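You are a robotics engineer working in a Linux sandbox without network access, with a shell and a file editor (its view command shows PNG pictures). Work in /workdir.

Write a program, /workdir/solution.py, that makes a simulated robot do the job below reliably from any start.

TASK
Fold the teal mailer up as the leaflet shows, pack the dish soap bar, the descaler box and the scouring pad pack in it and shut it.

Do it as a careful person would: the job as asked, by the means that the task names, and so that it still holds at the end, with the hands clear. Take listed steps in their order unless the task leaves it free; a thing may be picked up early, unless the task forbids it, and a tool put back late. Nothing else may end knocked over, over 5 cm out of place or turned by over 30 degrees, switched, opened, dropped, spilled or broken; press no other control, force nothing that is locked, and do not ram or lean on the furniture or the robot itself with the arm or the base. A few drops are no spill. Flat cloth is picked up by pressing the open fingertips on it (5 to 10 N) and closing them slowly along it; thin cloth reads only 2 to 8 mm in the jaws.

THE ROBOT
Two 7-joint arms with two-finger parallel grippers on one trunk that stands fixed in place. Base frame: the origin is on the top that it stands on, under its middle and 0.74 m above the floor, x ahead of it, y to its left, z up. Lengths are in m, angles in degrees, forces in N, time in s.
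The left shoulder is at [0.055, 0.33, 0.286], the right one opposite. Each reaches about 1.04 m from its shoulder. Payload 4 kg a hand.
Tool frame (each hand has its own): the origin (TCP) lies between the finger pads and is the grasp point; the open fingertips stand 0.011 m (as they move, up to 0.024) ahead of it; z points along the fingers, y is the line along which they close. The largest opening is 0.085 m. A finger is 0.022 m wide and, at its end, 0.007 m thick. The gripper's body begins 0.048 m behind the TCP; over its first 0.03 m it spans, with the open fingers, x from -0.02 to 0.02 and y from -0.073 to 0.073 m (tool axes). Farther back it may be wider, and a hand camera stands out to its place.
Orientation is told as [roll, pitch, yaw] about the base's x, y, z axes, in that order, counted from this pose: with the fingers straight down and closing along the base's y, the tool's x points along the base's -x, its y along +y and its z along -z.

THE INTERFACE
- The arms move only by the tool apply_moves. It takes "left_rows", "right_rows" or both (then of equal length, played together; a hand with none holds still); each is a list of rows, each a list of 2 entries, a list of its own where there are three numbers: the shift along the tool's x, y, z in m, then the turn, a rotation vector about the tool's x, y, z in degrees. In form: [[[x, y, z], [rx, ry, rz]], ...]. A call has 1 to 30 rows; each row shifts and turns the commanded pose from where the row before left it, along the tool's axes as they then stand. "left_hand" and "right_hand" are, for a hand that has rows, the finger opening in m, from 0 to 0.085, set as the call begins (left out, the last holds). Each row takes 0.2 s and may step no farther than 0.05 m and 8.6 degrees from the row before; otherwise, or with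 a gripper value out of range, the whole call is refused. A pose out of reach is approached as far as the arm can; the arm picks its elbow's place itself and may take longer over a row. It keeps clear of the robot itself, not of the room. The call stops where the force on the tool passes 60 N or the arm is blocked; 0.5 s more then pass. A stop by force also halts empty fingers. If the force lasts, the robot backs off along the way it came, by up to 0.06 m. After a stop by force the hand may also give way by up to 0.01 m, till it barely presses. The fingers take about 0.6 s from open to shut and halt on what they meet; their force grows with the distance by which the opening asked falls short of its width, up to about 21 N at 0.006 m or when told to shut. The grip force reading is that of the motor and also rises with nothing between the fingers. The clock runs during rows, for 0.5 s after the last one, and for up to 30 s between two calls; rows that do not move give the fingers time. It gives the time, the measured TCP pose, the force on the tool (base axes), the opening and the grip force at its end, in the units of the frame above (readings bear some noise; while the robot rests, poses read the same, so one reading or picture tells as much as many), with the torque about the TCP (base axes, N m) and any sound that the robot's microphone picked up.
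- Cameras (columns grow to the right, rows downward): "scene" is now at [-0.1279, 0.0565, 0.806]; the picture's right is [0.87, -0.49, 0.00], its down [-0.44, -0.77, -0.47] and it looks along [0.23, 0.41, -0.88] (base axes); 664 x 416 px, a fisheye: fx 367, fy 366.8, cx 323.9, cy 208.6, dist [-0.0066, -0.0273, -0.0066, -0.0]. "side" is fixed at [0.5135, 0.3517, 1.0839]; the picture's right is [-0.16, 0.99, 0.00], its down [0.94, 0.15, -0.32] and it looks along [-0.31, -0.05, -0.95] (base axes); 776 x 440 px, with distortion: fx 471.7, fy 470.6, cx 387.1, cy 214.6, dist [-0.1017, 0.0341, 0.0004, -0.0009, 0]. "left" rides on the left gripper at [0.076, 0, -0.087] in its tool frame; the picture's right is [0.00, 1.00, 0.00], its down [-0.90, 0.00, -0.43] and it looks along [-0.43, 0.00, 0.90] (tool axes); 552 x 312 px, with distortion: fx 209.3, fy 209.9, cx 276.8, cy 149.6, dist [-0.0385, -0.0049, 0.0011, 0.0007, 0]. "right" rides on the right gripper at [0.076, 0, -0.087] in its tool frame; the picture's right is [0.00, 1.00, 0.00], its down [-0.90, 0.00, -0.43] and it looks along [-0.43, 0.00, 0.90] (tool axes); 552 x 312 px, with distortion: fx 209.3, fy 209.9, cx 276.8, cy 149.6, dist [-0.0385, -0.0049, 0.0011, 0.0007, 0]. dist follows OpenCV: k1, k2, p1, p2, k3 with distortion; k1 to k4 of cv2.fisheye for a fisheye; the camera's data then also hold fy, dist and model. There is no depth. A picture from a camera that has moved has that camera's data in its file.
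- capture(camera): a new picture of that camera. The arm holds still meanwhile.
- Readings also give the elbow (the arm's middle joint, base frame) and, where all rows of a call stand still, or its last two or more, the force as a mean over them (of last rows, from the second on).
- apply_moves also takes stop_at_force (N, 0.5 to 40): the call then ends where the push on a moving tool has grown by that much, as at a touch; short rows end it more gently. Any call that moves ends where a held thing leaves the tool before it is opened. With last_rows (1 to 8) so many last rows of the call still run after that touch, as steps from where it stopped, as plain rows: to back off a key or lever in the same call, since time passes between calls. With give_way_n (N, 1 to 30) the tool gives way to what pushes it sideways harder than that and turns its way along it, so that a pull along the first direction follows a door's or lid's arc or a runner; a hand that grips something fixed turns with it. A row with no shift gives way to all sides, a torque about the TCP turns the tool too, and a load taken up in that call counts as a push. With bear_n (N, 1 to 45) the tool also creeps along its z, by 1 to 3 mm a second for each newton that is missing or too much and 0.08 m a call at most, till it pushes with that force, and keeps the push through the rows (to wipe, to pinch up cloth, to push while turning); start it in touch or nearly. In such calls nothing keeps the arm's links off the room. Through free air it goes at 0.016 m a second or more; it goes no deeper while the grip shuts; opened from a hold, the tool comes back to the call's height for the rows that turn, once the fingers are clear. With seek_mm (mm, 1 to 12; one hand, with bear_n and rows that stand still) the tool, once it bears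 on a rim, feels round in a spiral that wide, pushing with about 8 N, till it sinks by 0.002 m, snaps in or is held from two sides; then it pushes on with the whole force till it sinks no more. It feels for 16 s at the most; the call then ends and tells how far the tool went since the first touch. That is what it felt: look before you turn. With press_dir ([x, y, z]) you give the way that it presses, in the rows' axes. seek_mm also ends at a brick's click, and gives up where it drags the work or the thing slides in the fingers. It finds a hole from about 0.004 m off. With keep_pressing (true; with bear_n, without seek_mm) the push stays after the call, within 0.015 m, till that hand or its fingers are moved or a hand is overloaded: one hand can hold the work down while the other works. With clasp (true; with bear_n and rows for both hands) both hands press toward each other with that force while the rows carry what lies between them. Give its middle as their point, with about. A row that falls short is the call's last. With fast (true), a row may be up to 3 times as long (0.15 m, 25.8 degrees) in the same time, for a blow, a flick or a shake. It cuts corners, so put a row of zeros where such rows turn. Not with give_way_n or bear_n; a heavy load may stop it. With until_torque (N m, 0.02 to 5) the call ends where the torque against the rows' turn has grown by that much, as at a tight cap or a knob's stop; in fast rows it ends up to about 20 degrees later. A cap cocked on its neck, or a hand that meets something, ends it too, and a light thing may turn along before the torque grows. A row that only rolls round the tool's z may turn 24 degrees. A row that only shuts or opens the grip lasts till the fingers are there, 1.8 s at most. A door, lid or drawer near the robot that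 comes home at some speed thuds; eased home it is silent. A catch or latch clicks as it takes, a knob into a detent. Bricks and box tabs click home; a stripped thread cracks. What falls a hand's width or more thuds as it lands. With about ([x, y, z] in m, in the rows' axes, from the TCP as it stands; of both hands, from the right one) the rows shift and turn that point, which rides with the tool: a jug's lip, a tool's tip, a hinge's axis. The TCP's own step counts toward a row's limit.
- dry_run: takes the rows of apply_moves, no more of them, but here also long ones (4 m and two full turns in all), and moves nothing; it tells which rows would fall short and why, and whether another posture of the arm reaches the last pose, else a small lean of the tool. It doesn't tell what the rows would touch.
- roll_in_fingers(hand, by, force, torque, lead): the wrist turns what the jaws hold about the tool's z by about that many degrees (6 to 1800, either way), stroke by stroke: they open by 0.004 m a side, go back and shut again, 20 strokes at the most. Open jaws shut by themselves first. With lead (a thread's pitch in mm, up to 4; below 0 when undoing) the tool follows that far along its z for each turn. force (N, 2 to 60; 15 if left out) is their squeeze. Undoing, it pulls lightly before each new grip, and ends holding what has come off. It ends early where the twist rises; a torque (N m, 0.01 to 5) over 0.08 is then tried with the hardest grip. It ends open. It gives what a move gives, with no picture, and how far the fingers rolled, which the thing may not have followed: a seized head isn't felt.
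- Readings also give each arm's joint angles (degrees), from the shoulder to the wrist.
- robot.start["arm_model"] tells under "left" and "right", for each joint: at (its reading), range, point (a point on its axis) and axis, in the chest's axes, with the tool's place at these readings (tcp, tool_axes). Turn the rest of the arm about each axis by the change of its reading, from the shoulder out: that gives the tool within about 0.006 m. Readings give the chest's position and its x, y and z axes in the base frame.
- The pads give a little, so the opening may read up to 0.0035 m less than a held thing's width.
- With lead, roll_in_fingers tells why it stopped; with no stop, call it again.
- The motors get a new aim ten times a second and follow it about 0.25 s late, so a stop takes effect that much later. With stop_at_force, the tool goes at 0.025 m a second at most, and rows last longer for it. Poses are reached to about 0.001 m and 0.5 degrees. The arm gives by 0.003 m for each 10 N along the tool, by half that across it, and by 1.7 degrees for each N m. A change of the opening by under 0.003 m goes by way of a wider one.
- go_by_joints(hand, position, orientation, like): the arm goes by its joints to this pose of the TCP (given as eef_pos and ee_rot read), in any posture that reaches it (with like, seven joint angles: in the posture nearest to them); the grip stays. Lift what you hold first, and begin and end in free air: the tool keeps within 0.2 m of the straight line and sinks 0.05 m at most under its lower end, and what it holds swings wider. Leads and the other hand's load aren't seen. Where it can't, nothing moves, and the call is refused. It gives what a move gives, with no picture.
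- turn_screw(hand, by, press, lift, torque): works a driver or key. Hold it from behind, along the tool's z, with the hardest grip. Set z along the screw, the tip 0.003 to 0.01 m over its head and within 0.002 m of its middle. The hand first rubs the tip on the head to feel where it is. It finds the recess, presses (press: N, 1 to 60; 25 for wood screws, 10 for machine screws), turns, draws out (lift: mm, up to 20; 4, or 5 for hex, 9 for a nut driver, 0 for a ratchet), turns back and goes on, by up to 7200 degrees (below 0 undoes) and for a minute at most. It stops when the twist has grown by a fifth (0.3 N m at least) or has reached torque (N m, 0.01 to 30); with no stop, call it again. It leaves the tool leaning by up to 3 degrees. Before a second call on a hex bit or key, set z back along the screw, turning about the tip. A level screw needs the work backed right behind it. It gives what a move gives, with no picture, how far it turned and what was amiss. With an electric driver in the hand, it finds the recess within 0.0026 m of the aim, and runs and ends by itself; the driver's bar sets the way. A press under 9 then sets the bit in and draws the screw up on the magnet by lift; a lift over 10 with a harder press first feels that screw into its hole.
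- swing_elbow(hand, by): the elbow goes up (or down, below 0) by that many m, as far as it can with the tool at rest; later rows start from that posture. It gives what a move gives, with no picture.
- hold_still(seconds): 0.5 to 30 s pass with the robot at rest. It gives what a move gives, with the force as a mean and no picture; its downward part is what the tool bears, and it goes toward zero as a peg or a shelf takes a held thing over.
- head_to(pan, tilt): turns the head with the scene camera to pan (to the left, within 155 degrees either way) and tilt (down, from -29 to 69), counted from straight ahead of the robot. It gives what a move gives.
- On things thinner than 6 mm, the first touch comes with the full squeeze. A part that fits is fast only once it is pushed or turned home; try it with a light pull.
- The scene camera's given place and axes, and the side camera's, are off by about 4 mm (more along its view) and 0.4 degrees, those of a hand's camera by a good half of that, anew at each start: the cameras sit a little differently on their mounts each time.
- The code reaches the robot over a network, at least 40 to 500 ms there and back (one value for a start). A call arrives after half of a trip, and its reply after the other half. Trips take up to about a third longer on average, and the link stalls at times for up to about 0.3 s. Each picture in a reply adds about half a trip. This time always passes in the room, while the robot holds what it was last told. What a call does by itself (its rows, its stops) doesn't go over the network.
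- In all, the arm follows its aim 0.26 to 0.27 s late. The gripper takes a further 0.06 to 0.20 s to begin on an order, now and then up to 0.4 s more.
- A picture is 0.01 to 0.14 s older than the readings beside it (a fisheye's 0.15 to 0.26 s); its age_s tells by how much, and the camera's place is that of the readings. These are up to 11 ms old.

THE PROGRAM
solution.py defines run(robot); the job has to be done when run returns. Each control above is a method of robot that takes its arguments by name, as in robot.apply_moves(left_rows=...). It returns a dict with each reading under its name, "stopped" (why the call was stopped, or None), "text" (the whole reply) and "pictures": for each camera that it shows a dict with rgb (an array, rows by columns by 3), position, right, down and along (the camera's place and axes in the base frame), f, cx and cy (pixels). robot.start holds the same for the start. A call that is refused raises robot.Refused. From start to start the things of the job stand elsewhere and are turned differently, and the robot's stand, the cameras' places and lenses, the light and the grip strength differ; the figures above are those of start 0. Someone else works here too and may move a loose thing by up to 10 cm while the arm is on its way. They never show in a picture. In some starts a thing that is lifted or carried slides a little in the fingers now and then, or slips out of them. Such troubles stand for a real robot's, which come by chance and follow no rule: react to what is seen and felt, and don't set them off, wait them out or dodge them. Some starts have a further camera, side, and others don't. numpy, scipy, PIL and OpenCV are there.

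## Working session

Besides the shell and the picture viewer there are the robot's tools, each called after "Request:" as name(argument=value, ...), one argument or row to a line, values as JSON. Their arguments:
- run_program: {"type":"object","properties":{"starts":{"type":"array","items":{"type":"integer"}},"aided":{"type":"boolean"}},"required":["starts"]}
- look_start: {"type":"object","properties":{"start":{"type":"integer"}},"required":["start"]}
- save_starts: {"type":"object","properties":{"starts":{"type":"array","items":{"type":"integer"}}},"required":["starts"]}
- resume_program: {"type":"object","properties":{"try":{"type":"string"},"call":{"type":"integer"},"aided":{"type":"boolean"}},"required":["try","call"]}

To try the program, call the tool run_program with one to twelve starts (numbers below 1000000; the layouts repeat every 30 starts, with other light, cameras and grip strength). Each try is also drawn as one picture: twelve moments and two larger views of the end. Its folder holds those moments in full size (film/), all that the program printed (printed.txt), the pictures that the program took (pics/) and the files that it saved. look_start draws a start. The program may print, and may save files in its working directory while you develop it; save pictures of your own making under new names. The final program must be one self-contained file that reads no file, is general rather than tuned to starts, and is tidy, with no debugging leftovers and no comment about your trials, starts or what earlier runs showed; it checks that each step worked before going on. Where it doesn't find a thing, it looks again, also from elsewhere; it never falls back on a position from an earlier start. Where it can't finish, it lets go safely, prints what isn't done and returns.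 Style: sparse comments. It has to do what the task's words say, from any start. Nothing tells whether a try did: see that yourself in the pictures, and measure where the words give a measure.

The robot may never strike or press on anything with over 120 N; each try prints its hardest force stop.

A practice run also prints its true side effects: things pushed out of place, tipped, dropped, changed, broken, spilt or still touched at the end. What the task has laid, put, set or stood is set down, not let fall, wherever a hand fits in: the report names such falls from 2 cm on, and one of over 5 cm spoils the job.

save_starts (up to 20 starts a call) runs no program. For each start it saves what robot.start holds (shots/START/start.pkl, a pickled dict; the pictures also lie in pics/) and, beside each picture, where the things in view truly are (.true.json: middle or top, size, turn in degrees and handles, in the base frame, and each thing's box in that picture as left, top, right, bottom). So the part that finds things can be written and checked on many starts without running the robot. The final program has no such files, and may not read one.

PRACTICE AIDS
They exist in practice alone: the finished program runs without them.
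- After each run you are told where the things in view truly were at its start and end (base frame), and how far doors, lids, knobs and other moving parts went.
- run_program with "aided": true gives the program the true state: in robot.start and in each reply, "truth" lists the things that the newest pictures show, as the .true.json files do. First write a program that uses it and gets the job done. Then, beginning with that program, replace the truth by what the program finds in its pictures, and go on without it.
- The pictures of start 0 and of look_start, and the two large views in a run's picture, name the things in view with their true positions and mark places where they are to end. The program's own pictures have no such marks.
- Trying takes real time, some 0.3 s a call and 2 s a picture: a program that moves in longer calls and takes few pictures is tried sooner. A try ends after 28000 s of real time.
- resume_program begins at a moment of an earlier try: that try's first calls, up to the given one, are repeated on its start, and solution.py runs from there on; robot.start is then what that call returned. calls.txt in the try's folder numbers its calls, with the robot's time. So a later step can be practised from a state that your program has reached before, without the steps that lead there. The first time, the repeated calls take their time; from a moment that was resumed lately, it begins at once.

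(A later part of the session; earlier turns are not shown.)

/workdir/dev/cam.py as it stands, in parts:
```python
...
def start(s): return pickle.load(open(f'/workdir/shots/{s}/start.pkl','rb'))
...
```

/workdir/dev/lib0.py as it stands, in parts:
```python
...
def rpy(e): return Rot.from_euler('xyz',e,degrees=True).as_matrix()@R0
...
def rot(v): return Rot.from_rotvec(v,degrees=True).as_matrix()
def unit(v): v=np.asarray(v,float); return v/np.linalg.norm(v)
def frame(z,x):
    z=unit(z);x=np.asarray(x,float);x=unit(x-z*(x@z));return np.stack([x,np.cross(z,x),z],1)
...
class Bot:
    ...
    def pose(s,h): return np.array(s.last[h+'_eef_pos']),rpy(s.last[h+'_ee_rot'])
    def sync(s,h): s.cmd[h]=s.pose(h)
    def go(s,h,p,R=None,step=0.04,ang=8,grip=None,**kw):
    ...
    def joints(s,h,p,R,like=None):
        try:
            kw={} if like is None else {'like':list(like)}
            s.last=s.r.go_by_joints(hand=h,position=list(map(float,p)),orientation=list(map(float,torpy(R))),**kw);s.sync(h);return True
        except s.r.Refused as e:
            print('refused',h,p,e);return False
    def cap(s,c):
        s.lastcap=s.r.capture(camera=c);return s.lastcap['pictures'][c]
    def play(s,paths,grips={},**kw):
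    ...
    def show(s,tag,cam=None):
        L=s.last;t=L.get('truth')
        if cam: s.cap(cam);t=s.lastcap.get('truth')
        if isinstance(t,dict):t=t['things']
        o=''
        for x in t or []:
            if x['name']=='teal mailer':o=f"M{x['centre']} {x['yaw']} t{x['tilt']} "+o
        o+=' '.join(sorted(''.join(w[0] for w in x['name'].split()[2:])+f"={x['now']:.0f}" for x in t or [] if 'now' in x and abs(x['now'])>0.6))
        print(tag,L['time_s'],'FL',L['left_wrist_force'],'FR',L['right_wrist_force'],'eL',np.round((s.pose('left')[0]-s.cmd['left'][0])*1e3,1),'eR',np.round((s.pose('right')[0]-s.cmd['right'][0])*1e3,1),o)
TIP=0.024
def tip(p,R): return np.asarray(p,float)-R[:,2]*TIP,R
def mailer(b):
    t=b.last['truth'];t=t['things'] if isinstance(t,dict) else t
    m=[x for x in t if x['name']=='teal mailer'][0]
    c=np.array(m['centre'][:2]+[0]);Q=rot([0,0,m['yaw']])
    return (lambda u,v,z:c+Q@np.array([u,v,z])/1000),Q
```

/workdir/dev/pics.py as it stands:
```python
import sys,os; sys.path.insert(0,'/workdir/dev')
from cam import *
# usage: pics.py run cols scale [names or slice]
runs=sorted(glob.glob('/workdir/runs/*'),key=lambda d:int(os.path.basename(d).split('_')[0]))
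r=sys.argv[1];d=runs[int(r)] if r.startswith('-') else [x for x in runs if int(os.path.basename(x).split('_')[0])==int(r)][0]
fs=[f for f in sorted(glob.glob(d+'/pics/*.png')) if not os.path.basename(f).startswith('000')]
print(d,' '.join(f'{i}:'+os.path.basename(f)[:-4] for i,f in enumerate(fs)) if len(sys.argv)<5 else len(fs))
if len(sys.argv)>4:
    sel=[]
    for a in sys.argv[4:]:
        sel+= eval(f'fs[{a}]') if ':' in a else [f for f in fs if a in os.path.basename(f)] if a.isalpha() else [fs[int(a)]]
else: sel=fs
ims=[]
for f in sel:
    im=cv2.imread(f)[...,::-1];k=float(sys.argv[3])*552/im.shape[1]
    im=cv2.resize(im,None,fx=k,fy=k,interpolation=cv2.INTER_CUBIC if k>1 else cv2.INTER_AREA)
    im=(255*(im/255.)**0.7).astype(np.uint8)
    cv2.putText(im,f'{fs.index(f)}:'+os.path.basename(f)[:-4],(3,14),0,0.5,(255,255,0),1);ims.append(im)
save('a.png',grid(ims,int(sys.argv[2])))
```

Request:
run_program(
  starts=[20],
  aided=true,
)

```text
start 20: the program crashed; ended at 22 s after 12 calls; force stops 0; side effects: none; picture: runs/005_start20/film.png
truly, at the start (base frame, m): teal mailer middle [0.253, -0.019, 0.002], turned 93.0 degrees; dish soap bar middle [0.254, 0.475, 0.009], turned 57.0 degrees; teal mailer inside top [0.249, -0.02, 0.003], turned 93.0 degrees; descaler box middle [-0.003, 0.202, 0.008], turned 38.0 degrees; scouring pad pack middle [0.221, 0.384, 0.008], turned -179.0 degrees; teal mailer front wall middle [0.342, -0.015, 0.002], turned to -0.0 degrees (shut 90.0, open 0.0); teal mailer right front ear middle [0.335, 0.098, 0.002], turned to -0.0 degrees (shut 90.0, open 0.0); teal mailer left front ear middle [0.346, -0.128, 0.002], turned to -0.0 degrees (shut 90.0, open 0.0); teal mailer right outer wall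 middle [0.247, 0.11, 0.002], turned to -0.0 degrees (shut 90.0, open 0.0); teal mailer right wall top middle [0.245, 0.15, 0.002], turned to 0.0 degrees (shut 90.0, open 0.0); teal mailer left outer wall middle [0.26, -0.149, 0.002], turned to -0.0 degrees (shut 90.0, open 0.0); teal mailer back wall middle [0.164, -0.024, 0.002], turned to -0.0 degrees (shut 90.0, open 0.0); teal mailer right inner wall middle [0.243, 0.189, 0.002], turned to 0.0 degrees (shut 90.0, open 0.0); teal mailer right back ear middle [0.16, 0.089, 0.002], turned to 0.0 degrees (shut 90.0, open 0.0); teal mailer left wall top middle [0.262, -0.189, 0.002], turned to 0.0 degrees (shut 90.0, open 0.0); teal mailer left back ear middle [0.171, -0.137, 0.002], turned to 0.0 degrees (shut 90.0, open 0.0)
truly, at the end (base frame, m): teal mailer middle [0.253, -0.019, 0.002], turned 93.0 degrees; dish soap bar middle [0.254, 0.475, 0.009], turned 57.0 degrees; teal mailer inside top [0.249, -0.02, 0.003], turned 93.0 degrees; descaler box middle [-0.003, 0.202, 0.008], turned 38.0 degrees; scouring pad pack middle [0.221, 0.384, 0.008], turned -179.0 degrees; teal mailer right outer wall middle [0.247, 0.11, 0.002], turned to -0.0 degrees (shut 90.0, open 0.0); teal mailer left inner wall middle [0.264, -0.228, 0.002], turned to 0.0 degrees (shut 90.0, open 0.0); teal mailer right back ear middle [0.16, 0.089, 0.002], turned to 0.0 degrees (shut 90.0, open 0.0); teal mailer back wall middle [0.164, -0.024, 0.002], turned to -0.0 degrees (shut 90.0, open 0.0); teal mailer left wall top middle [0.262, -0.189, 0.002], turned to 0.0 degrees (shut 90.0, open 0.0); teal mailer right wall top middle [0.245, 0.15, 0.002], turned to 0.0 degrees (shut 90.0, open 0.0); teal mailer right front ear middle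 [0.335, 0.098, 0.002], turned to -0.0 degrees (shut 90.0, open 0.0); teal mailer front wall middle [0.342, -0.015, 0.002], turned to -0.0 degrees (shut 90.0, open 0.0); teal mailer left outer wall middle [0.26, -0.149, 0.002], turned to -0.0 degrees (shut 90.0, open 0.0); teal mailer right inner wall middle [0.243, 0.189, 0.002], turned to 0.0 degrees (shut 90.0, open 0.0); teal mailer right lid wing middle [0.072, 0.081, 0.002], turned to 0.0 degrees (shut 90.0, open 0.0)
truly, parts that move: teal mailer front wall turns from 90 (shut) to 0 (open) degrees: -0 at the start, -0 to -0 on the way, -0 at the end; teal mailer right front ear turns from 90 (shut) to 0 (open) degrees: -0 at the start, -0 to -0 on the way, -0 at the end; teal mailer left front ear turns from 90 (shut) to 0 (open) degrees: -0 at the start, -0 to -0 on the way, -0 at the end; teal mailer right outer wall turns from 90 (shut) to 0 (open) degrees: -0 at the start, -0 to -0 on the way, -0 at the end; teal mailer right wall top turns from 90 (shut) to 0 (open) degrees: 0 at the start, 0 to 0 on the way, 0 at the end; teal mailer left outer wall turns from 90 (shut) to 0 (open) degrees: -0 at the start, -0 to -0 on the way, -0 at the end; teal mailer back wall turns from 90 (shut) to 0 (open) degrees: -0 at the start, -0 to -0 on the way, -0 at the end; teal mailer right inner wall turns from 90 (shut) to 0 (open) degrees: 0 at the start, 0 to 0 on the way, 0 at the end

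Lz9 13.3 FL [-0.1, -1.1, 0.4] FR [0.4, -1.3, 0.3] eL [-0.2 -1.1 19.7] eR [-0.9 -2.1 -0.9] M[0.253, -0.019, 0.002] 93.0 t0 
Lz7 14.5 FL [-1.0, 0.6, 0.3] FR [0.3, -0.6, -1.0] eL [ 0.  -2.  19.5] eR [-0.9 -2.2 -0.9] M[0.253, -0.019, 0.002] 93.0 t0 
Lz5 15.8 FL [0.1, 0.5, -0.1] FR [-0.3, -0.3, 0.1] eL [-0.2 -2.2 19.1] eR [-0.9 -2.2 -0.9] M[0.253, -0.019, 0.002] 93.0 t0 
Lz4 17.0 FL [-0.4, 0.1, 0.6] FR [-0.4, 0.4, 0.3] eL [-0.2 -2.3 20.2] eR [-0.9 -2.2 -0.9] M[0.253, -0.019, 0.002] 93.0 t0 
Lz3 18.2 FL [0.4, 0.4, -0.1] FR [-0.4, -0.4, -1.0] eL [ 0.  -2.4 19.9] eR [-0.9 -2.2 -0.9] M[0.253, -0.019, 0.002] 93.0 t0 
Lz2 19.4 FL [0.4, -0.6, -0.4] FR [0.0, -0.1, -0.4] eL [ 0.1 -2.6 19.5] eR [-0.9 -2.2 -0.9] M[0.253, -0.019, 0.002] 93.0 t0 
go right [ 0.26634567 -0.27365053  0.034     ] -> time_s: 21.9
left_eef_pos: [0.23, 0.0374, 0.0434]
left_ee_rot: [-24.8, 0.3, 2.9]
left_wrist_force: [0.6, -0.3, -0.1]
left_torque: [-0.02, 0.01, -0.01]
left_gripper_width: 0.0
left_grip_force: 17.0
left_joint angles: [-88.6, -74.7, -87.5, 145.1, -94.7, 98.2, -129.6]
left_elbow: [0.0379, -0.0801, 0.3892]
right_eef_pos: [0.2662, -0.2743, 0.0805]
right_ee_rot: [-0.1, 0.2, 2.8]
right_wrist_force: [-1.0, -0.6, -0.9]
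right_torque: [0.03, -0.01, 0.0]
right_gripper_width: 0.0
right_grip_force: 17.0
right_joint angles: [-17.6, 21.8, -40.7, 144.8, 38.1, 23.1, 125.9]
right_elbow: [0.2023, -0.3843, 0.6777]
right hand out of reach, approached as far as the arm can: row 2 (row 2: joint 4 at its end (1 is at the shoulder); short by 0.018 m and 0.0 degrees)
right joints allow a turn about the tool's z of: [320.0, -120.0]
chest position: [0.0001, 0.0, 0.2858]
chest axes: [[1.0, 0.0, 0.0], [0.0, 1.0, 0.0], [0.0, 0.0, 1.0]]
head pan, tilt: [9.6, 71.1]
Traceback (most recent call last):
  File "solution.py", line 89, in run
    b.play({'right':[tip(W(-255,0,z),RR)]*3});b.show(f'Rz{z}')
    ~~~~~~^^^^^^^^^^^^^^^^^^^^^^^^^^^^^^^^^^^
  File "solution.py", line 55, in play
    s.last=s.r.apply_moves(**a,**kw)
           ~~~~~~~~~~~~~~~^^^^^^^^^^
Refused: row 1 steps farther than a row can; nothing moved
```

```bash
cd /workdir; cat > dev/kin.py <<'E'
class Arm:
    def __init__(s,start,h):
        m=start['arm_model'][h];c=np.array(start['chest position'])
        s.at=np.array(m['at']);s.lo,s.hi=np.array(m['range']).T
        s.pt=np.array(m['point'])+c;s.ax=np.array([unit(a) for a in m['axis']])
        s.tcp=np.array(m['tcp'])+c;s.R=Rot.from_matrix(np.array(m['tool_axes']).T).as_matrix()
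    def fk(s,q):
        Rs=Rot.from_rotvec(s.ax*np.radians(np.asarray(q)-s.at)[:,None]).as_matrix()
        R=np.eye(3);t=np.zeros(3);P=np.empty((7,3));A=np.empty((7,3))
        for i in range(7):
            P[i]=R@s.pt[i]+t;A[i]=R@s.ax[i];R=R@Rs[i];t=P[i]-R@s.pt[i]
        return R@s.tcp+t,R@s.R,P,A
    def ik(s,p,R,q,up=0.3,n=40):
        q=np.array(q,float)
        for i in range(n):
            t,Rt,P,A=s.fk(q)
            e=np.r_[p-t,0.3*Rot.from_matrix(R@Rt.T).as_rotvec()]
            J=np.vstack([np.cross(A,t-P).T,0.3*A.T]);Ji=J.T@np.linalg.inv(J@J.T+1e-4*np.eye(6))
            d=Ji@e
            if i<n-6:
                g=np.zeros(7);g[:3]=np.cross(A[:3],P[3]-P[:3])[:,2]*up*3
                d+=g-Ji@(J@g)
            d=np.degrees(d);q=np.clip(q+d*min(1,25/np.abs(d).max()),s.lo+1,s.hi-1)
        return q,np.linalg.norm(e)
    def best(s,p,R):
        rng=np.random.default_rng(0);out=[]
        for k in range(14):
            q,e=s.ik(p,R,[rng.uniform(-90,90),25,0,100,rng.uniform(-120,120),60,rng.uniform(-170,170)])
            if e<1e-3 and q[1]>-30:out.append((np.sum((np.abs(q[[0,2,4,6]])/175)**4)+(q[5]<0)*2,list(q)))
        return min(out)[1] if out else None
def via(b,h,p,R):
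    q=Arm(b.r.start,h).best(p,R);print(h,'like',None if q is None else np.round(q));return b.joints(h,p,R,q)
E
python3 - <<'E'
import sys; sys.path.insert(0,'dev')
from cam import *
exec(open('dev/lib0.py').read());exec(open('dev/kin.py').read())
np.set_printoptions(precision=3,suppress=True)
for h in('left','right'):
    a=Arm(start(0),h)
    t,R,P,A=a.fk(np.zeros(7));print(t,R,P,A)
    for s in range(0,30,3):
        st=start(s);q=st[h+'_joint angles'];print(s,q,(a.fk(q)[0]-st[h+'_eef_pos'])*1000)
    for yaw in range(-180,180,45): print(yaw,np.round(a.best(np.array([0.25,0,0.03]),rpy([0,0,yaw]))))
E
```

```text
[0.06  0.329 1.33 ] [[-1. -0. -0.]
 [ 0. -1.  0.]
 [-0.  0.  1.]] [[0.06  0.33  0.158]
 [0.06  0.335 0.286]
 [0.06  0.342 0.496]
 [0.06  0.335 0.707]
 [0.06  0.329 0.915]
 [0.06  0.329 1.021]
 [0.06  0.329 1.188]] [[ 0.  0. -1.]
 [-0.  1.  0.]
 [ 0. -0.  1.]
 [-0.  1. -0.]
 [-0.  0.  1.]
 [ 0.  1. -0.]
 [-0.  0.  1.]]
0 [-87.0, 5.5, 3.2, 98.4, -0.3, 76.1, -89.7] [0.171 0.191 0.32 ]
3 [29.1, 42.0, -15.4, 47.0, 10.3, 92.0, 139.7] [-0.003  0.186  0.177]
6 [8.8, 36.2, -31.3, 73.3, 18.5, 75.4, 140.3] [ 0.126 -0.041  0.119]
9 [-48.1, 27.3, -78.6, 87.2, 26.8, 87.2, 149.4] [0.556 0.399 0.223]
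12 [23.1, 45.2, -20.0, 50.9, 14.1, 85.8, 141.4] [0.394 0.141 0.028]
15 [18.9, 36.1, -22.7, 55.6, 13.1, 90.4, 142.6] [0.13  0.04  0.298]
18 [23.5, 37.1, -17.2, 50.0, 10.3, 94.0, 143.4] [ 0.092 -0.294  0.582]
21 [15.9, 34.6, -24.6, 58.4, 13.7, 89.6, 143.4] [-0.557  0.121 -0.179]
24 [-14.6, 27.2, 26.0, 80.5, -12.0, 75.0, -138.9] [-0.35   0.17  -0.015]
27 [7.4, 23.3, -31.0, 89.5, 12.5, 70.7, 139.5] [-0.189  0.593 -0.086]
-180 [ 66.  36.   8. 119. -11.  25. -49.]
-135 [  62.   36.    4.  119.   -5.   25. -100.]
-90 [  65.   36.    7.  119.  -10.   25. -140.]
-45 [ 47.  38. -17. 118.  24.  27. 142.]
0 [ 44.  39. -22. 118.  30.  28.  92.]
45 [ 45.  39. -21. 118.  28.  28.  48.]
90 [ 45.  38. -20. 118.  28.  28.   4.]
135 [ 48.  38. -16. 118.  22.  27. -36.]
[ 0.06  -0.329  1.33 ] [[-1.  0.  0.]
 [-0. -1.  0.]
 [ 0.  0.  1.]] [[ 0.06  -0.33   0.158]
 [ 0.06  -0.335  0.286]
 [ 0.06  -0.342  0.496]
 [ 0.06  -0.335  0.707]
 [ 0.06  -0.329  0.915]
 [ 0.06  -0.329  1.021]
 [ 0.06  -0.329  1.188]] [[ 0.  0.  1.]
 [-0.  1.  0.]
 [-0. -0. -1.]
 [-0.  1.  0.]
 [-0.  0. -1.]
 [-0.  1.  0.]
 [-0. -0. -1.]]
0 [46.2, 20.9, -0.2, 79.9, 0.1, 79.1, 133.6] [0.109 0.169 0.   ]
3 [-0.9, 22.9, 38.1, 82.2, -14.1, 79.8, -140.7] [-0.352 -0.124 -0.324]
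6 [-46.1, 43.8, -88.6, 99.3, 44.3, 82.3, 130.6] [-0.186  0.271  0.483]
9 [-40.3, 35.7, -65.5, 91.0, 33.3, 75.1, 150.0] [0.275 0.122 0.306]
12 [10.9, 23.9, 46.3, 85.7, -17.4, 77.8, -143.4] [ 0.242  0.041 -0.036]
15 [33.9, 27.9, 61.7, 90.7, -25.1, 76.5, -149.0] [-0.104  0.078 -0.111]
18 [-44.5, 32.3, -83.1, 85.7, 32.0, 89.9, 142.7] [-0.135  0.671  0.079]
21 [-41.8, 41.2, -85.0, 94.9, 41.4, 83.0, 132.3] [-0.153  0.338  0.147]
24 [46.6, 23.8, -2.1, 81.1, 0.9, 75.2, 131.2] [-0.098 -0.326 -0.266]
27 [115.2, -30.0, 71.9, 102.3, 28.4, 88.1, 133.1] [-0.045 -0.166 -0.245]
-180 [ 66.  36.   8. 119. -11.  25. -49.]
-135 [ 48.  38. -16. 118.  22.  27. -36.]
-90 [ 45.  38. -20. 118.  28.  28.   4.]
-45 [ 45.  39. -21. 118.  28.  28.  48.]
0 [ 44.  39. -22. 118.  30.  28.  92.]
45 [ 47.  38. -17. 118.  24.  27. 142.]
90 [  65.   36.    7.  119.  -10.   25. -140.]
135 [  62.   36.    4.  119.   -5.   25. -100.]
```

```bash
cd /workdir; cat > dev/e2.py <<'E'
def run(robot):
    b=Bot(robot);W,Q=mailer(b)
    RR=rpy([0,0,3])
    via(b,'right',*tip(W(-60,-145,80),RR))
    b.go('right',*tip(W(-60,-145,10),RR),grip=0)
    RL=rpy([-25,0,3])@rot([0,0,-90])
    via(b,'left',*tip(W(50,20,100),RL))
    b.go('left',*tip(W(50,20,15),RL),grip=0)
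    b.show('above','side')
    for z in (9,7,5,4,3):
        b.play({'left':[tip(W(50,20,z),RL)]*3});b.show(f'Lz{z}')
    for z in (4,2,1,0,-1,0.5):
        b.play({'right':[tip(W(-60,-145,z),RR)]*3});b.show(f'Rz{z}')
    for v in (-128,-126,-125,-124,-123):
        b.play({'right':[tip(W(-60,v-11,0.5),RR)]*3});b.show(f'Rv{v}')
    for a0,a1 in((0,10),(10,30),(30,50)):
        b.play({'right':[tip(W(-60,-52.5-11-70.5*np.cos(a),0.5+70*np.sin(a)),RR) for a in np.radians(np.linspace(a0,a1,6))]});b.show(f'a{a1}');b.show('','left')
    b.cap('side');b.cap('right')
    for v in (-85,-70,-54):
        b.go('right',*tip(W(-60,v-11,50),RR),step=0.005);b.show(f'v{v}','left')
    b.go('right',*tip(W(-60,-140,50),RR),step=0.01);b.show(f'rel','left')
    b.last=robot.hold_still(seconds=10);b.show('wait','side')
E
cat dev/lib0.py dev/kin.py dev/e2.py > solution.py
```

```text
(no output)
```

Request:
run_program(
  starts=[20],
  aided=true,
)

```text
start 20: the program ran to its end; ended at 63 s after 39 calls; force stops 0; side effects: sink parcel is still touched; picture: runs/006_start20/film.png
truly, at the start (base frame, m): teal mailer middle [0.253, -0.019, 0.002], turned 93.0 degrees; dish soap bar middle [0.254, 0.475, 0.009], turned 57.0 degrees; teal mailer inside top [0.249, -0.02, 0.003], turned 93.0 degrees; descaler box middle [-0.003, 0.202, 0.008], turned 38.0 degrees; scouring pad pack middle [0.221, 0.384, 0.008], turned -179.0 degrees; teal mailer front wall middle [0.342, -0.015, 0.002], turned to -0.0 degrees (shut 90.0, open 0.0); teal mailer right front ear middle [0.335, 0.098, 0.002], turned to -0.0 degrees (shut 90.0, open 0.0); teal mailer left front ear middle [0.346, -0.128, 0.002], turned to -0.0 degrees (shut 90.0, open 0.0); teal mailer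 right outer wall middle [0.247, 0.11, 0.002], turned to -0.0 degrees (shut 90.0, open 0.0); teal mailer right wall top middle [0.245, 0.15, 0.002], turned to 0.0 degrees (shut 90.0, open 0.0); teal mailer left outer wall middle [0.26, -0.149, 0.002], turned to -0.0 degrees (shut 90.0, open 0.0); teal mailer back wall middle [0.164, -0.024, 0.002], turned to -0.0 degrees (shut 90.0, open 0.0); teal mailer right inner wall middle [0.243, 0.189, 0.002], turned to 0.0 degrees (shut 90.0, open 0.0); teal mailer right back ear middle [0.16, 0.089, 0.002], turned to 0.0 degrees (shut 90.0, open 0.0); teal mailer left wall top middle [0.262, -0.189, 0.002], turned to 0.0 degrees (shut 90.0, open 0.0); teal mailer left back ear middle [0.171, -0.137, 0.002], turned to 0.0 degrees (shut 90.0, open 0.0)
truly, at the end (base frame, m): teal mailer middle [0.252, -0.02, 0.002], turned 92.0 degrees; dish soap bar middle [0.254, 0.475, 0.009], turned 57.0 degrees; teal mailer inside top [0.248, -0.02, 0.003], turned 92.0 degrees; descaler box middle [-0.003, 0.202, 0.008], turned 38.0 degrees; scouring pad pack middle [0.221, 0.384, 0.008], turned -179.0 degrees; teal mailer right outer wall middle [0.247, 0.11, 0.002], turned to 0.0 degrees (shut 90.0, open 0.0); teal mailer right back ear middle [0.16, 0.09, 0.002], turned to 0.0 degrees (shut 90.0, open 0.0); teal mailer back wall middle [0.162, -0.023, 0.002], turned to 0.0 degrees (shut 90.0, open 0.0); teal mailer left front ear middle [0.343, -0.13, 0.002], turned to 0.0 degrees (shut 90.0, open 0.0); teal mailer front wall middle [0.34, -0.016, 0.002], turned to 1.1 degrees (shut 90.0, open 0.0); teal mailer right wall top middle [0.245, 0.15, 0.002], turned to -0.0 degrees (shut 90.0, open 0.0); teal mailer right front ear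 middle [0.335, 0.097, 0.002], turned to 0.0 degrees (shut 90.0, open 0.0); teal mailer right inner wall middle [0.244, 0.189, 0.002], turned to -0.0 degrees (shut 90.0, open 0.0); teal mailer right lid wing middle [0.072, 0.083, 0.002], turned to 0.0 degrees (shut 90.0, open 0.0); teal mailer lid middle [0.075, -0.026, 0.002], turned to -0.0 degrees (shut 90.0, open 0.0); teal mailer left outer wall middle [0.256, -0.15, 0.002], turned to -0.0 degrees (shut 90.0, open 0.0)
truly, parts that move: teal mailer front wall turns from 90 (shut) to 0 (open) degrees: -0 at the start, -0 to 1.1 on the way, 1.1 at the end; teal mailer right front ear turns from 90 (shut) to 0 (open) degrees: -0 at the start, -0 to -0 on the way, 0 at the end; teal mailer left front ear turns from 90 (shut) to 0 (open) degrees: -0 at the start, -0 to -0 on the way, 0 at the end; teal mailer right outer wall turns from 90 (shut) to 0 (open) degrees: -0 at the start, -0 to -0 on the way, 0 at the end; teal mailer right wall top turns from 90 (shut) to 0 (open) degrees: 0 at the start, 0 to 0 on the way, -0 at the end; teal mailer left outer wall turns from 90 (shut) to 0 (open) degrees: -0 at the start, -0 to -0 on the way, -0 at the end; teal mailer back wall turns from 90 (shut) to 0 (open) degrees: -0 at the start, -0 to -0 on the way, 0 at the end; teal mailer right inner wall turns from 90 (shut) to 0 (open) degrees: 0 at the start, 0 to 0 on the way, -0 at the end
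 0.002] 93.0 t0 
Rz1 29.3 FL [-0.2, 0.8, 5.2] FR [0.5, -0.2, -0.1] eL [ 2.7 -2.4  4.2] eR [ 0.4 -0.2  0.1] M[0.253, -0.019, 0.002] 93.0 t0 
Rz0 30.5 FL [-0.4, 0.6, 5.7] FR [0.2, -0.3, -0.7] eL [ 2.7 -2.4  4.2] eR [ 0.5 -0.1  0.3] M[0.253, -0.019, 0.002] 93.0 t0 
Rz-1 31.7 FL [0.6, 0.8, 5.3] FR [-0.1, -0.3, -0.3] eL [ 2.7 -2.4  4.2] eR [ 0.5 -0.1 -0.2] M[0.253, -0.019, 0.002] 93.0 t0 
Rz0.5 32.9 FL [-0.5, 0.4, 5.3] FR [0.4, 0.0, 0.1] eL [ 2.7 -2.4  4.2] eR [ 1.5 -0.2  0.8] M[0.253, -0.019, 0.002] 93.0 t0 
Rv-128 34.2 FL [-0.3, 0.9, 5.8] FR [0.3, 0.0, -0.2] eL [ 2.7 -2.4  4.2] eR [ 1.2 -0.4  0.6] M[0.253, -0.019, 0.002] 93.0 t0 
Rv-126 35.4 FL [0.2, 0.2, 5.6] FR [-0.3, -0.1, -0.1] eL [ 2.7 -2.4  4.2] eR [ 0.9 -0.6  0.6] M[0.253, -0.019, 0.002] 93.0 t0 
Rv-125 36.6 FL [-0.1, 0.9, 5.5] FR [0.5, -0.6, -0.1] eL [ 2.7 -2.4  4.2] eR [ 0.8 -0.9  0.4] M[0.253, -0.019, 0.002] 93.0 t0 
Rv-124 37.9 FL [0.1, -0.3, 5.3] FR [3.2, -1.2, -0.3] eL [ 2.6 -2.4  4.2] eR [ 0.8 -0.3  0.7] M[0.253, -0.02, 0.002] 93.0 t0 
Rv-123 39.1 FL [-1.6, 0.7, 5.8] FR [0.8, 0.2, -0.1] eL [ 2.  -2.2  4.3] eR [0.1 0.1 0.6] M[0.252, -0.019, 0.002] 92.0 t0 
a10 40.9 FL [-1.4, 0.5, 5.5] FR [0.1, -0.4, -0.2] eL [ 2.  -2.3  4.3] eR [ 0.7  0.8 -0.5] M[0.251, -0.02, 0.002] 92.0 t0 fw=1
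 40.9 FL [-1.4, 0.5, 5.5] FR [0.1, -0.4, -0.2] eL [ 2.  -2.3  4.3] eR [ 0.7  0.8 -0.5] M[0.251, -0.02, 0.002] 92.0 t0 fw=1
a30 42.9 FL [-0.6, 1.1, 4.4] FR [0.2, -0.9, 0.5] eL [ 2.  -2.3  4.3] eR [0.3 1.1 0.1] M[0.251, -0.02, 0.002] 92.0 t0 fw=1
 42.9 FL [-0.6, 1.1, 4.4] FR [0.2, -0.9, 0.5] eL [ 2.  -2.3  4.3] eR [0.3 1.1 0.1] M[0.251, -0.02, 0.002] 92.0 t0 fw=1
a50 44.9 FL [-1.8, 0.6, 4.9] FR [0.2, -0.1, 0.4] eL [ 2.  -2.3  4.3] eR [ 0.2 -0.2  0.8] M[0.251, -0.02, 0.002] 92.0 t0 fw=1
 44.9 FL [-1.8, 0.6, 4.9] FR [0.2, -0.1, 0.4] eL [ 2.  -2.3  4.3] eR [ 0.2 -0.2  0.8] M[0.251, -0.02, 0.002] 92.0 t0 fw=1
v-85 46.6 FL [-1.2, 1.1, 5.8] FR [0.1, -0.3, -0.2] eL [ 2.  -2.3  4.3] eR [0.2 0.1 0.4] M[0.252, -0.02, 0.002] 92.0 t0 fw=1
v-70 48.0 FL [-1.0, -0.2, 5.0] FR [-0.2, 1.2, 0.3] eL [ 2.  -2.3  4.3] eR [-0.   0.2  0.2] M[0.252, -0.02, 0.002] 92.0 t0 fw=1
v-54 49.6 FL [-1.3, 0.2, 5.9] FR [-0.7, -0.1, 0.5] eL [ 2.  -2.3  4.3] eR [ 0.4  0.  -0.7] M[0.252, -0.02, 0.002] 92.0 t0 fw=1
rel 51.9 FL [-1.3, 1.3, 5.3] FR [0.3, -0.3, 0.4] eL [ 2.  -2.3  4.3] eR [ 0.5 -0.  -0.9] M[0.252, -0.02, 0.002] 92.0 t0 fw=1
wait 62.7 FL [0.1, 0.6, 5.2] FR [-0.8, -0.1, 0.3] eL [ 2.1 -2.4  4.3] eR [ 0.3 -0.  -0.7] M[0.252, -0.02, 0.002] 92.0 t0 fw=1
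```

```bash
cd /workdir; head -14 runs/006_start20/printed.txt | cut -c1-120; python3 dev/pics.py -1 2 1.3 0 1 4 5
```

```text
right like [ 23.  33. -21. 106.  16.  44. 131.]
left like [  7.  22. -46. 142.   3.   3.  35.]
above 19.6 FL [-0.1, 0.0, 0.4] FR [-0.1, 0.8, 0.6] eL [ 2.6 -2.3 -0.7] eR [0.3 0.5 0.2] M[0.253, -0.019, 0.002] 93.0 t0 
Lz9 21.1 FL [-0.7, -0.3, -0.7] FR [0.1, 0.2, 0.2] eL [ 2.2 -2.1  0.5] eR [0.4 0.5 0.3] M[0.253, -0.019, 0.002] 93.0 t0 
   >> left hand out of reach, approached as far as the arm can: row 1 (row 1: joint 4 at its end (1 is at the shoulder);
Lz7 22.0 FL [0.5, 0.1, 0.2] FR [0.0, -0.7, 0.1] eL [ 2.3 -2.1  2.6] eR [0.3 0.5 0.2] M[0.253, -0.019, 0.002] 93.0 t0 
Lz5 23.2 FL [0.3, -1.4, 1.2] FR [0.1, -0.6, -0.4] eL [ 2.8 -2.4  2.4] eR [0.4 0.5 0.3] M[0.253, -0.019, 0.002] 93.0 t0 
Lz4 24.4 FL [-0.7, 0.0, 4.7] FR [-0.2, 0.5, 0.4] eL [ 2.7 -2.3  3.2] eR [0.4 0.5 0.3] M[0.253, -0.019, 0.002] 93.0 t0 
Lz3 25.6 FL [-0.1, 0.4, 4.7] FR [-0.5, 0.7, 0.3] eL [ 2.7 -2.4  4.2] eR [0.4 0.5 0.3] M[0.253, -0.019, 0.002] 93.0 t0 
Rz4 26.9 FL [0.3, 0.9, 5.7] FR [-0.3, 0.1, -0.3] eL [ 2.7 -2.4  4.2] eR [0.7 0.7 0.6] M[0.253, -0.019, 0.002] 93.0 t0 
Rz2 28.1 FL [-0.1, 0.6, 5.1] FR [-0.4, -0.1, -0.1] eL [ 2.7 -2.4  4.2] eR [0.1 0.7 0.3] M[0.253, -0.019, 0.002] 93.0 t0 
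Rz1 29.3 FL [-0.2, 0.8, 5.2] FR [0.5, -0.2, -0.1] eL [ 2.7 -2.4  4.2] eR [ 0.4 -0.2  0.1] M[0.253, -0.019, 0.002] 93.0 t
Rz0 30.5 FL [-0.4, 0.6, 5.7] FR [0.2, -0.3, -0.7] eL [ 2.7 -2.4  4.2] eR [ 0.5 -0.1  0.3] M[0.253, -0.019, 0.002] 93.0 t
Rz-1 31.7 FL [0.6, 0.8, 5.3] FR [-0.1, -0.3, -0.3] eL [ 2.7 -2.4  4.2] eR [ 0.5 -0.1 -0.2] M[0.253, -0.019, 0.002] 93.0 
/workdir/runs/006_start20 11
```

View /workdir/v/a.png

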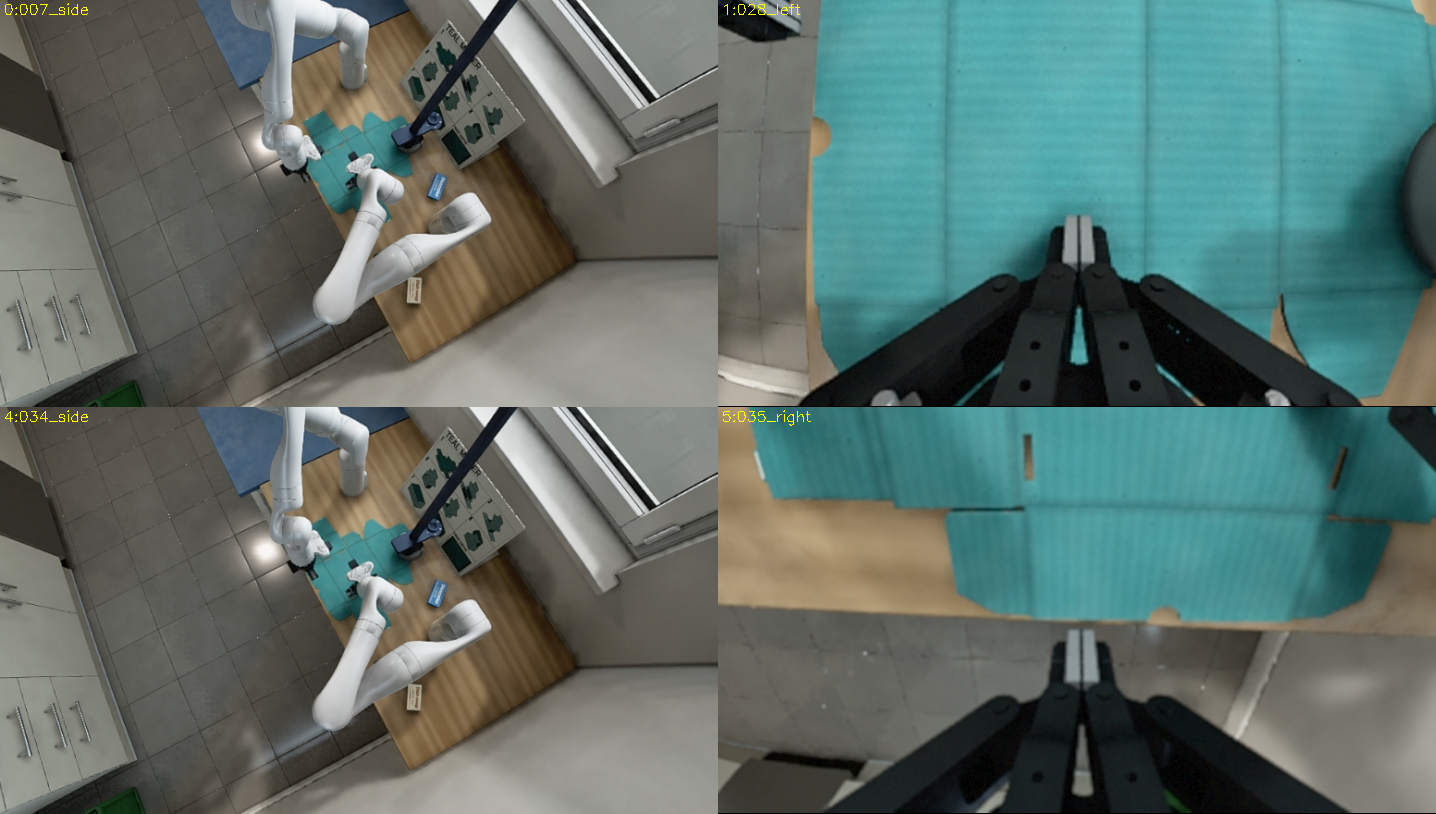

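```bash
cd /workdir; cat >> dev/lib0.py <<'E'
import builtins
def print(*a): 
    with open('log.txt','a') as f: builtins.print(*a,file=f)
E
sed -i "s/,'eL',np.round((s.pose('left')\[0\]-s.cmd\['left'\]\[0\])\*1e3,1),'eR'/,'TR',L['right_torque'],'eR'/" dev/lib0.py
cat > dev/e2.py <<'E'
def run(robot):
    b=Bot(robot);W,Q=mailer(b)
    RR=Q@frame([0,0,-1],[0,1,0])
    via(b,'right',*tip(W(20,-145,80),RR))
    b.go('right',*tip(W(20,-145,10),RR),grip=0)
    RL=Q@frame([-1,-0.3,-0.8],[0,0,1])
    via(b,'left',*tip(W(50,35,100),RL))
    b.go('left',*tip(W(50,35,15),RL),grip=0)
    b.play({'left':[b.cmd['left']]*8},bear_n=15,keep_pressing=True,press_dir=list(RL.T@[0,0,-1.]));b.show('hold');print(b.last['text'])
    RR=Q@frame([0,0,-1],[-1,0,0])
    via(b,'right',*tip(W(30,-145,60),RR))
    b.go('right',*tip(W(30,-145,0.5),RR))
    def P(v,z): return tip(W(30,v-7,z),RR)
    for v in (-126,-125,-124,-123):
        b.play({'right':[P(v,0.5)]*4});b.show(f'Rv{v}')
    for a0,a1 in((0,4),(4,10),(10,20)):
        b.play({'right':[P(-52.5-70.5*np.cos(a),0.5+65*np.sin(a)) for a in np.radians(list(np.linspace(a0,a1,6))+[a1]*4)]});b.show(f'a{a1}','left')
    RR=Q@frame([0,1,-1],[-1,0,0])
    b.go('right',*tip(W(30,-170,20),b.cmd['right'][1]));b.show('rel','left')
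    b.cap('side')
E
cat dev/lib0.py dev/kin.py dev/e2.py > solution.py; cat > dev/log <<'E'
#!/bin/bash
d=$(ls -d /workdir/runs/* | sort -V | tail -${1:-1} | head -1); echo $d; cat $d/log.txt
E
chmod +x dev/log
```

```text
(no output)
```

Request:
run_program(
  starts=[3],
  aided=true,
)

```text
start 3: the program ran to its end; ended at 47 s after 20 calls; force stops 0; side effects: sink parcel is still touched; picture: runs/007_start3/film.png
truly, at the start (base frame, m): teal mailer middle [0.344, -0.399, 0.002], turned 102.0 degrees; dish soap bar middle [0.196, 0.122, 0.009], turned 137.0 degrees; teal mailer inside top [0.34, -0.399, 0.003], turned 102.0 degrees; descaler box middle [0.27, 0.299, 0.008], turned 84.0 degrees; scouring pad pack middle [0.06, -0.121, 0.008], turned 62.0 degrees; teal mailer left front ear middle [0.453, -0.491, 0.002], turned to -0.0 degrees (shut 90.0, open 0.0); teal mailer left wall top middle [0.38, -0.565, 0.002], turned to 0.0 degrees (shut 90.0, open 0.0); teal mailer left outer wall middle [0.371, -0.526, 0.002], turned to -0.0 degrees (shut 90.0, open 0.0); teal mailer left inner wall middle [0.388, -0.603, 0.002], turned to 0.0 degrees (shut 90.0, open 0.0); union nut middle [0.41, 0.07, 0.013], turned 92.0 degrees; teal mailer front wall middle [0.431, -0.38, 0.002], turned to -0.0 degrees (shut 90.0, open 0.0); teal mailer left back ear middle [0.282, -0.528, 0.002], turned to 0.0 degrees (shut 90.0, open 0.0); teal mailer back wall middle [0.257, -0.417, 0.002], turned to -0.0 degrees (shut 90.0, open 0.0); teal mailer right front ear middle [0.406, -0.27, 0.002], turned to -0.0 degrees (shut 90.0, open 0.0); teal mailer left lid wing middle [0.195, -0.542, 0.002], turned to 0.0 degrees (shut 90.0, open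 0.0); teal mailer right outer wall middle [0.317, -0.271, 0.002], turned to -0.0 degrees (shut 90.0, open 0.0)
truly, at the end (base frame, m): teal mailer middle [0.345, -0.401, 0.002], turned 102.0 degrees; dish soap bar middle [0.196, 0.122, 0.009], turned 137.0 degrees; teal mailer inside top [0.341, -0.402, 0.003], turned 102.0 degrees; descaler box middle [0.27, 0.299, 0.008], turned 84.0 degrees; scouring pad pack middle [0.06, -0.121, 0.008], turned 62.0 degrees; teal mailer right back ear middle [0.236, -0.309, 0.002], turned to 0.0 degrees (shut 90.0, open 0.0); teal mailer right outer wall middle [0.318, -0.274, 0.002], turned to 0.0 degrees (shut 90.0, open 0.0); teal mailer back wall middle [0.258, -0.42, 0.002], turned to 0.0 degrees (shut 90.0, open 0.0); teal mailer front wall middle [0.432, -0.383, 0.002], turned to -0.0 degrees (shut 90.0, open 0.0); teal mailer right wall top middle [0.31, -0.235, 0.002], turned to -0.0 degrees (shut 90.0, open 0.0); teal mailer right front ear middle [0.407, -0.272, 0.002], turned to 0.0 degrees (shut 90.0, open 0.0); teal mailer right lid wing middle [0.151, -0.331, 0.002], turned to 0.0 degrees (shut 90.0, open 0.0); teal mailer right inner wall middle [0.302, -0.197, 0.002], turned to -0.0 degrees (shut 90.0, open 0.0); teal mailer lid middle [0.173, -0.438, 0.002], turned to -0.0 degrees (shut 90.0, open 0.0); teal mailer left front ear middle [0.454, -0.494, 0.002], turned to -0.0 degrees (shut 90.0, open 0.0); teal mailer left back ear middle [0.283, -0.53, 0.002], turned to 0.1 degrees (shut 90.0, open 0.0)
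truly, parts that move: teal mailer left front ear turns from 90 (shut) to 0 (open) degrees: -0 at the start, -0 to -0 on the way, -0 at the end; teal mailer left wall top turns from 90 (shut) to 0 (open) degrees: 0 at the start, 0 to 0 on the way, 0 at the end; teal mailer left outer wall turns from 90 (shut) to 0 (open) degrees: -0 at the start, -0 to -0 on the way, -0 at the end; teal mailer left inner wall turns from 90 (shut) to 0 (open) degrees: 0 at the start, 0 to 0 on the way, 0 at the end; teal mailer front wall turns from 90 (shut) to 0 (open) degrees: -0 at the start, -0 to -0 on the way, -0 at the end; teal mailer left back ear turns from 90 (shut) to 0 (open) degrees: 0 at the start, 0 to 0.1 on the way, 0.1 at the end; teal mailer back wall turns from 90 (shut) to 0 (open) degrees: -0 at the start, -0 to -0 on the way, 0 at the end; teal mailer right front ear turns from 90 (shut) to 0 (open) degrees: -0 at the start, -0 to -0 on the way, 0 at the end
```

```bash
cd /workdir; dev/log; python3 dev/pics.py -1 3 1
```

```text
/workdir/runs/007_start3
right like [   8.   31.   15.  108.  -11.   42. -154.]
left like [  71.   48.   -8.  102.  143.   27. -151.]
hold 23.5 FL [-1.4, 4.6, 13.9] FR [0.2, -0.2, 0.0] TR [0.01, 0.0, -0.03] eR [ 0.  -0.3  0.3] M[0.345, -0.401, 0.002] 102.0 t0 
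time_s: 23.5
left_eef_pos: [0.2903, -0.3418, 0.0254]
left_ee_rot: [-0.3, 53.6, 118.7]
left_wrist_force: [-1.4, 4.6, 13.9]
left_mean force: [-2.03, 4.06, 11.51]
left_still pressing with: 15
left_torque: [-0.04, -0.04, -0.01]
left_gripper_width: 0.0
left_grip_force: 16.0
left_joint angles: [64.9, 60.8, -17.7, 100.8, 149.6, 40.7, -150.5]
left_elbow: [0.2196, 0.0039, 0.4931]
right_eef_pos: [0.4817, -0.3496, 0.0343]
right_ee_rot: [-0.1, -0.3, 12.2]
right_wrist_force: [0.2, -0.2, 0.0]
right_mean force: [0.02, 0.13, -0.02]
right_torque: [0.01, 0.0, -0.03]
right_gripper_width: 0.0
right_grip_force: 21.3
right_joint angles: [7.0, 38.8, 14.2, 111.6, -17.2, 31.2, -148.9]
right_elbow: [0.324, -0.305, 0.6116]
left joints allow a turn about the tool's z of: [360.0, -120.0]
chest position: [0.0, 0.0001, 0.2858]
chest axes: [[1.0, 0.0, 0.0001], [0.0, 1.0, -0.0002], [-0.0001, 0.0002, 1.0]]
head pan, tilt: [-11.9, 68.8]
right like [ 11.  33.  18. 110. -16.  39. -62.]
Rv-126 31.6 FL [-1.9, 4.7, 14.4] FR [0.0, 1.4, 1.0] TR [0.02, 0.0, 0.01] eR [-1.  -0.1  0.6] M[0.345, -0.401, 0.002] 102.0 t0 
Rv-125 33.1 FL [-1.8, 5.1, 13.9] FR [-1.1, 0.4, 0.1] TR [0.01, 0.01, 0.01] eR [0.  0.1 0.6] M[0.345, -0.401, 0.002] 102.0 t0 
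Rv-124 34.6 FL [-1.9, 3.7, 14.0] FR [1.7, -0.5, 2.9] TR [-0.01, -0.05, 0.03] eR [0.2 0.5 1.3] M[0.345, -0.401, 0.002] 102.0 t0 
Rv-123 36.2 FL [-2.8, 4.4, 13.8] FR [0.4, -0.6, 3.0] TR [-0.03, -0.02, 0.02] eR [1.2 0.7 1.4] M[0.345, -0.401, 0.002] 102.0 t0 
a4 38.9 FL [-1.6, 4.0, 14.5] FR [-0.1, -0.2, -0.3] TR [0.01, -0.01, -0.01] eR [ 0.  -0.   0.1] M[0.345, -0.401, 0.002] 102.0 t0 
a10 41.9 FL [-1.7, 4.1, 14.0] FR [0.1, -0.6, -0.9] TR [-0.01, -0.01, 0.01] eR [ 0.6  0.  -0.2] M[0.345, -0.401, 0.002] 102.0 t0 
a20 45.0 FL [-2.0, 3.7, 14.8] FR [1.0, 0.0, 0.2] TR [0.0, 0.01, 0.0] eR [ 0.1  0.4 -0.3] M[0.345, -0.401, 0.002] 102.0 t0 
rel 46.4 FL [-2.3, 3.4, 13.5] FR [0.5, 0.1, 1.2] TR [0.02, 0.02, -0.01] eR [-0.2  0.4  0.2] M[0.345, -0.401, 0.002] 102.0 t0 
/workdir/runs/007_start3 0:016_left 1:019_left 2:021_left 3:023_left 4:024_side
```

View /workdir/v/a.png

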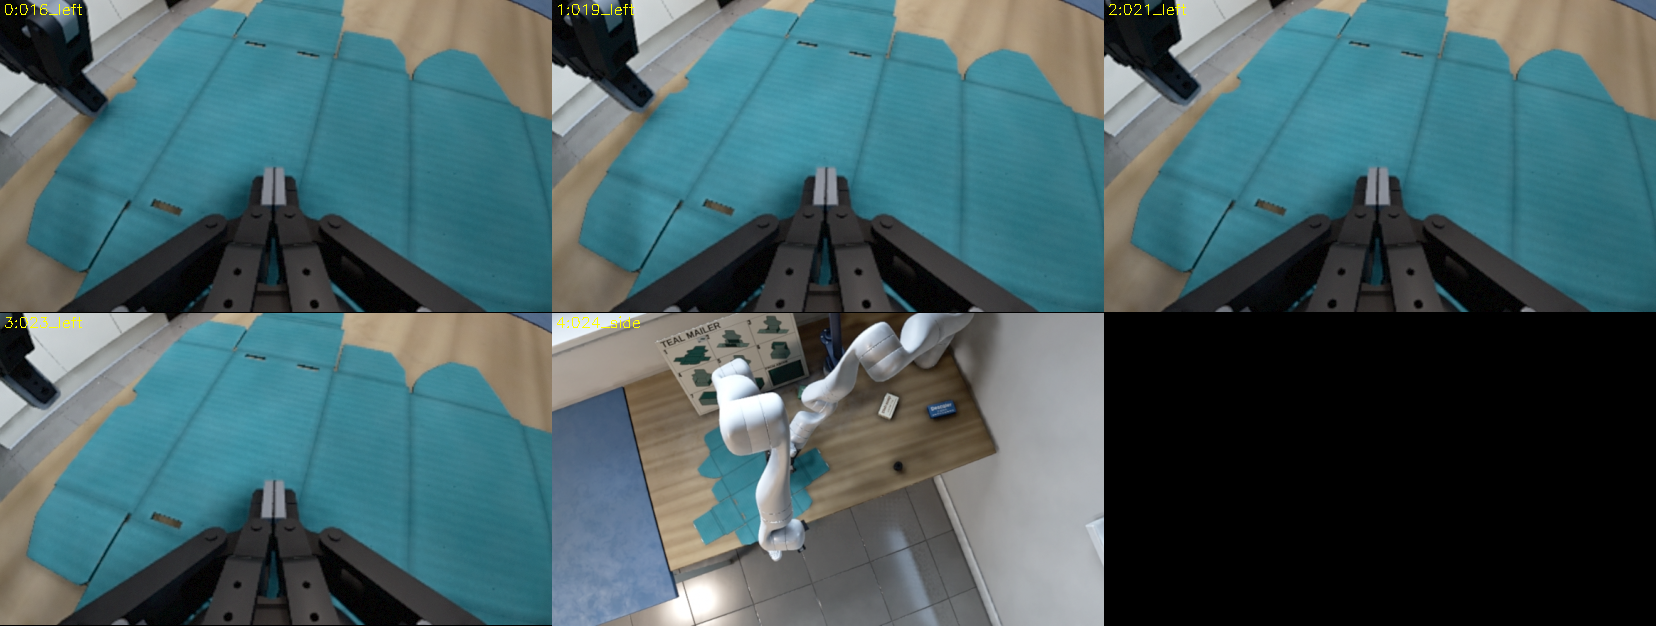

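```bash
cd /workdir; cat >> dev/lib0.py <<'E'
def touch(b,h,d=(0,0,-1),f=3,dist=0.015,step=0.001):
    p,R=b.cmd[h];n=int(dist/step)
    b.play({h:[(p+np.array(d)*step*(i+1),R) for i in range(n)]},stop_at_force=f)
    return b.pose(h)
def still(b,h,n=3,**kw): b.play({h:[b.cmd[h]]*n},**kw)
E
cat > dev/e3.py <<'E'
def run(robot):
    b=Bot(robot);W,Q=mailer(b)
    RR=Q@frame([0,0,-1],[0,1,0])
    via(b,'right',*tip(W(-190,-100,80),RR))
    b.go('right',*tip(W(-190,-100,10),RR),grip=0)
    for g,ax,a in [(0,0,0),(0,0,15),(0,0,30),(0,0,45),(0,1,-15),(0,1,-30),(0,1,-45),(0.02,0,0),(0.045,0,0),(0.06,0,0),(0.085,0,0)]:
        R=RR@rot(np.eye(3)[ax]*(a if ax==0 else -a))
        b.go('right',*tip(W(-190,-100,14),R),grip=g);still(b,'right')
        p,Rm=touch(b,'right',dist=0.03);f0=b.last['right_wrist_force'];still(b,'right',5)
        print(g,ax,a,p[2],f0,b.pose('right')[0][2],b.last['right_mean force'],b.last['right_ee_rot'],b.last['right_gripper_width'])
        b.go('right',*tip(W(-190,-100,20),R))
    b.go('right',*tip(W(-190,-100,60),RR),grip=0)
    RL=Q@frame([-1,-0.3,-0.8],[0,0,1])
    via(b,'left',*tip(W(50,35,100),RL))
    b.go('left',*tip(W(50,35,15),RL),grip=0)
    b.play({'left':[b.cmd['left']]*8},bear_n=15,keep_pressing=True,press_dir=list(RL.T@[0,0,-1.]));b.show('hold')
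    for name,RR,g,off in [('side',Q@frame([0,0,-1],[0,-1,0]),0,[-11,0,0]),('pad',Q@frame([0,0.05,-1],[-1,0,0]),0.03,[0,-15,0])]:
        print(name)
        def P(v,z): return tip(W(30,v,z)-RR@np.array(off)/1000,RR)
        via(b,'right',*P(-135,60))
        b.go('right',*P(-130,8),grip=g)
        p,_=touch(b,'right');b.play({'right':[(p+[0,0,0.001],RR)]});b.show('down')
        d=list(RR.T@Q[:,1])
        still(b,'right',10,bear_n=4,press_dir=d);b.sync('right');b.show('bear');p0=b.pose('right')[0];print(Q.T@(p0+RR@np.array(off)/1000-W(0,0,0)))
        for a0,a1 in((0,6),(6,15),(15,30)):
            p0=b.pose('right')[0]
            arc=lambda a:Q@[0,-0.072*np.cos(np.radians(a)),0.072*np.sin(np.radians(a))]
            b.play({'right':[(p0+arc(a)-arc(a0),RR) for a in np.linspace(a0,a1,8)]},bear_n=4,press_dir=d);b.show(f'a{a1}','left');b.sync('right')
        b.go('right',*P(-175,40));b.show('rel','left')
E
cat dev/lib0.py dev/kin.py dev/e3.py > solution.py
```

```text
(no output)
```

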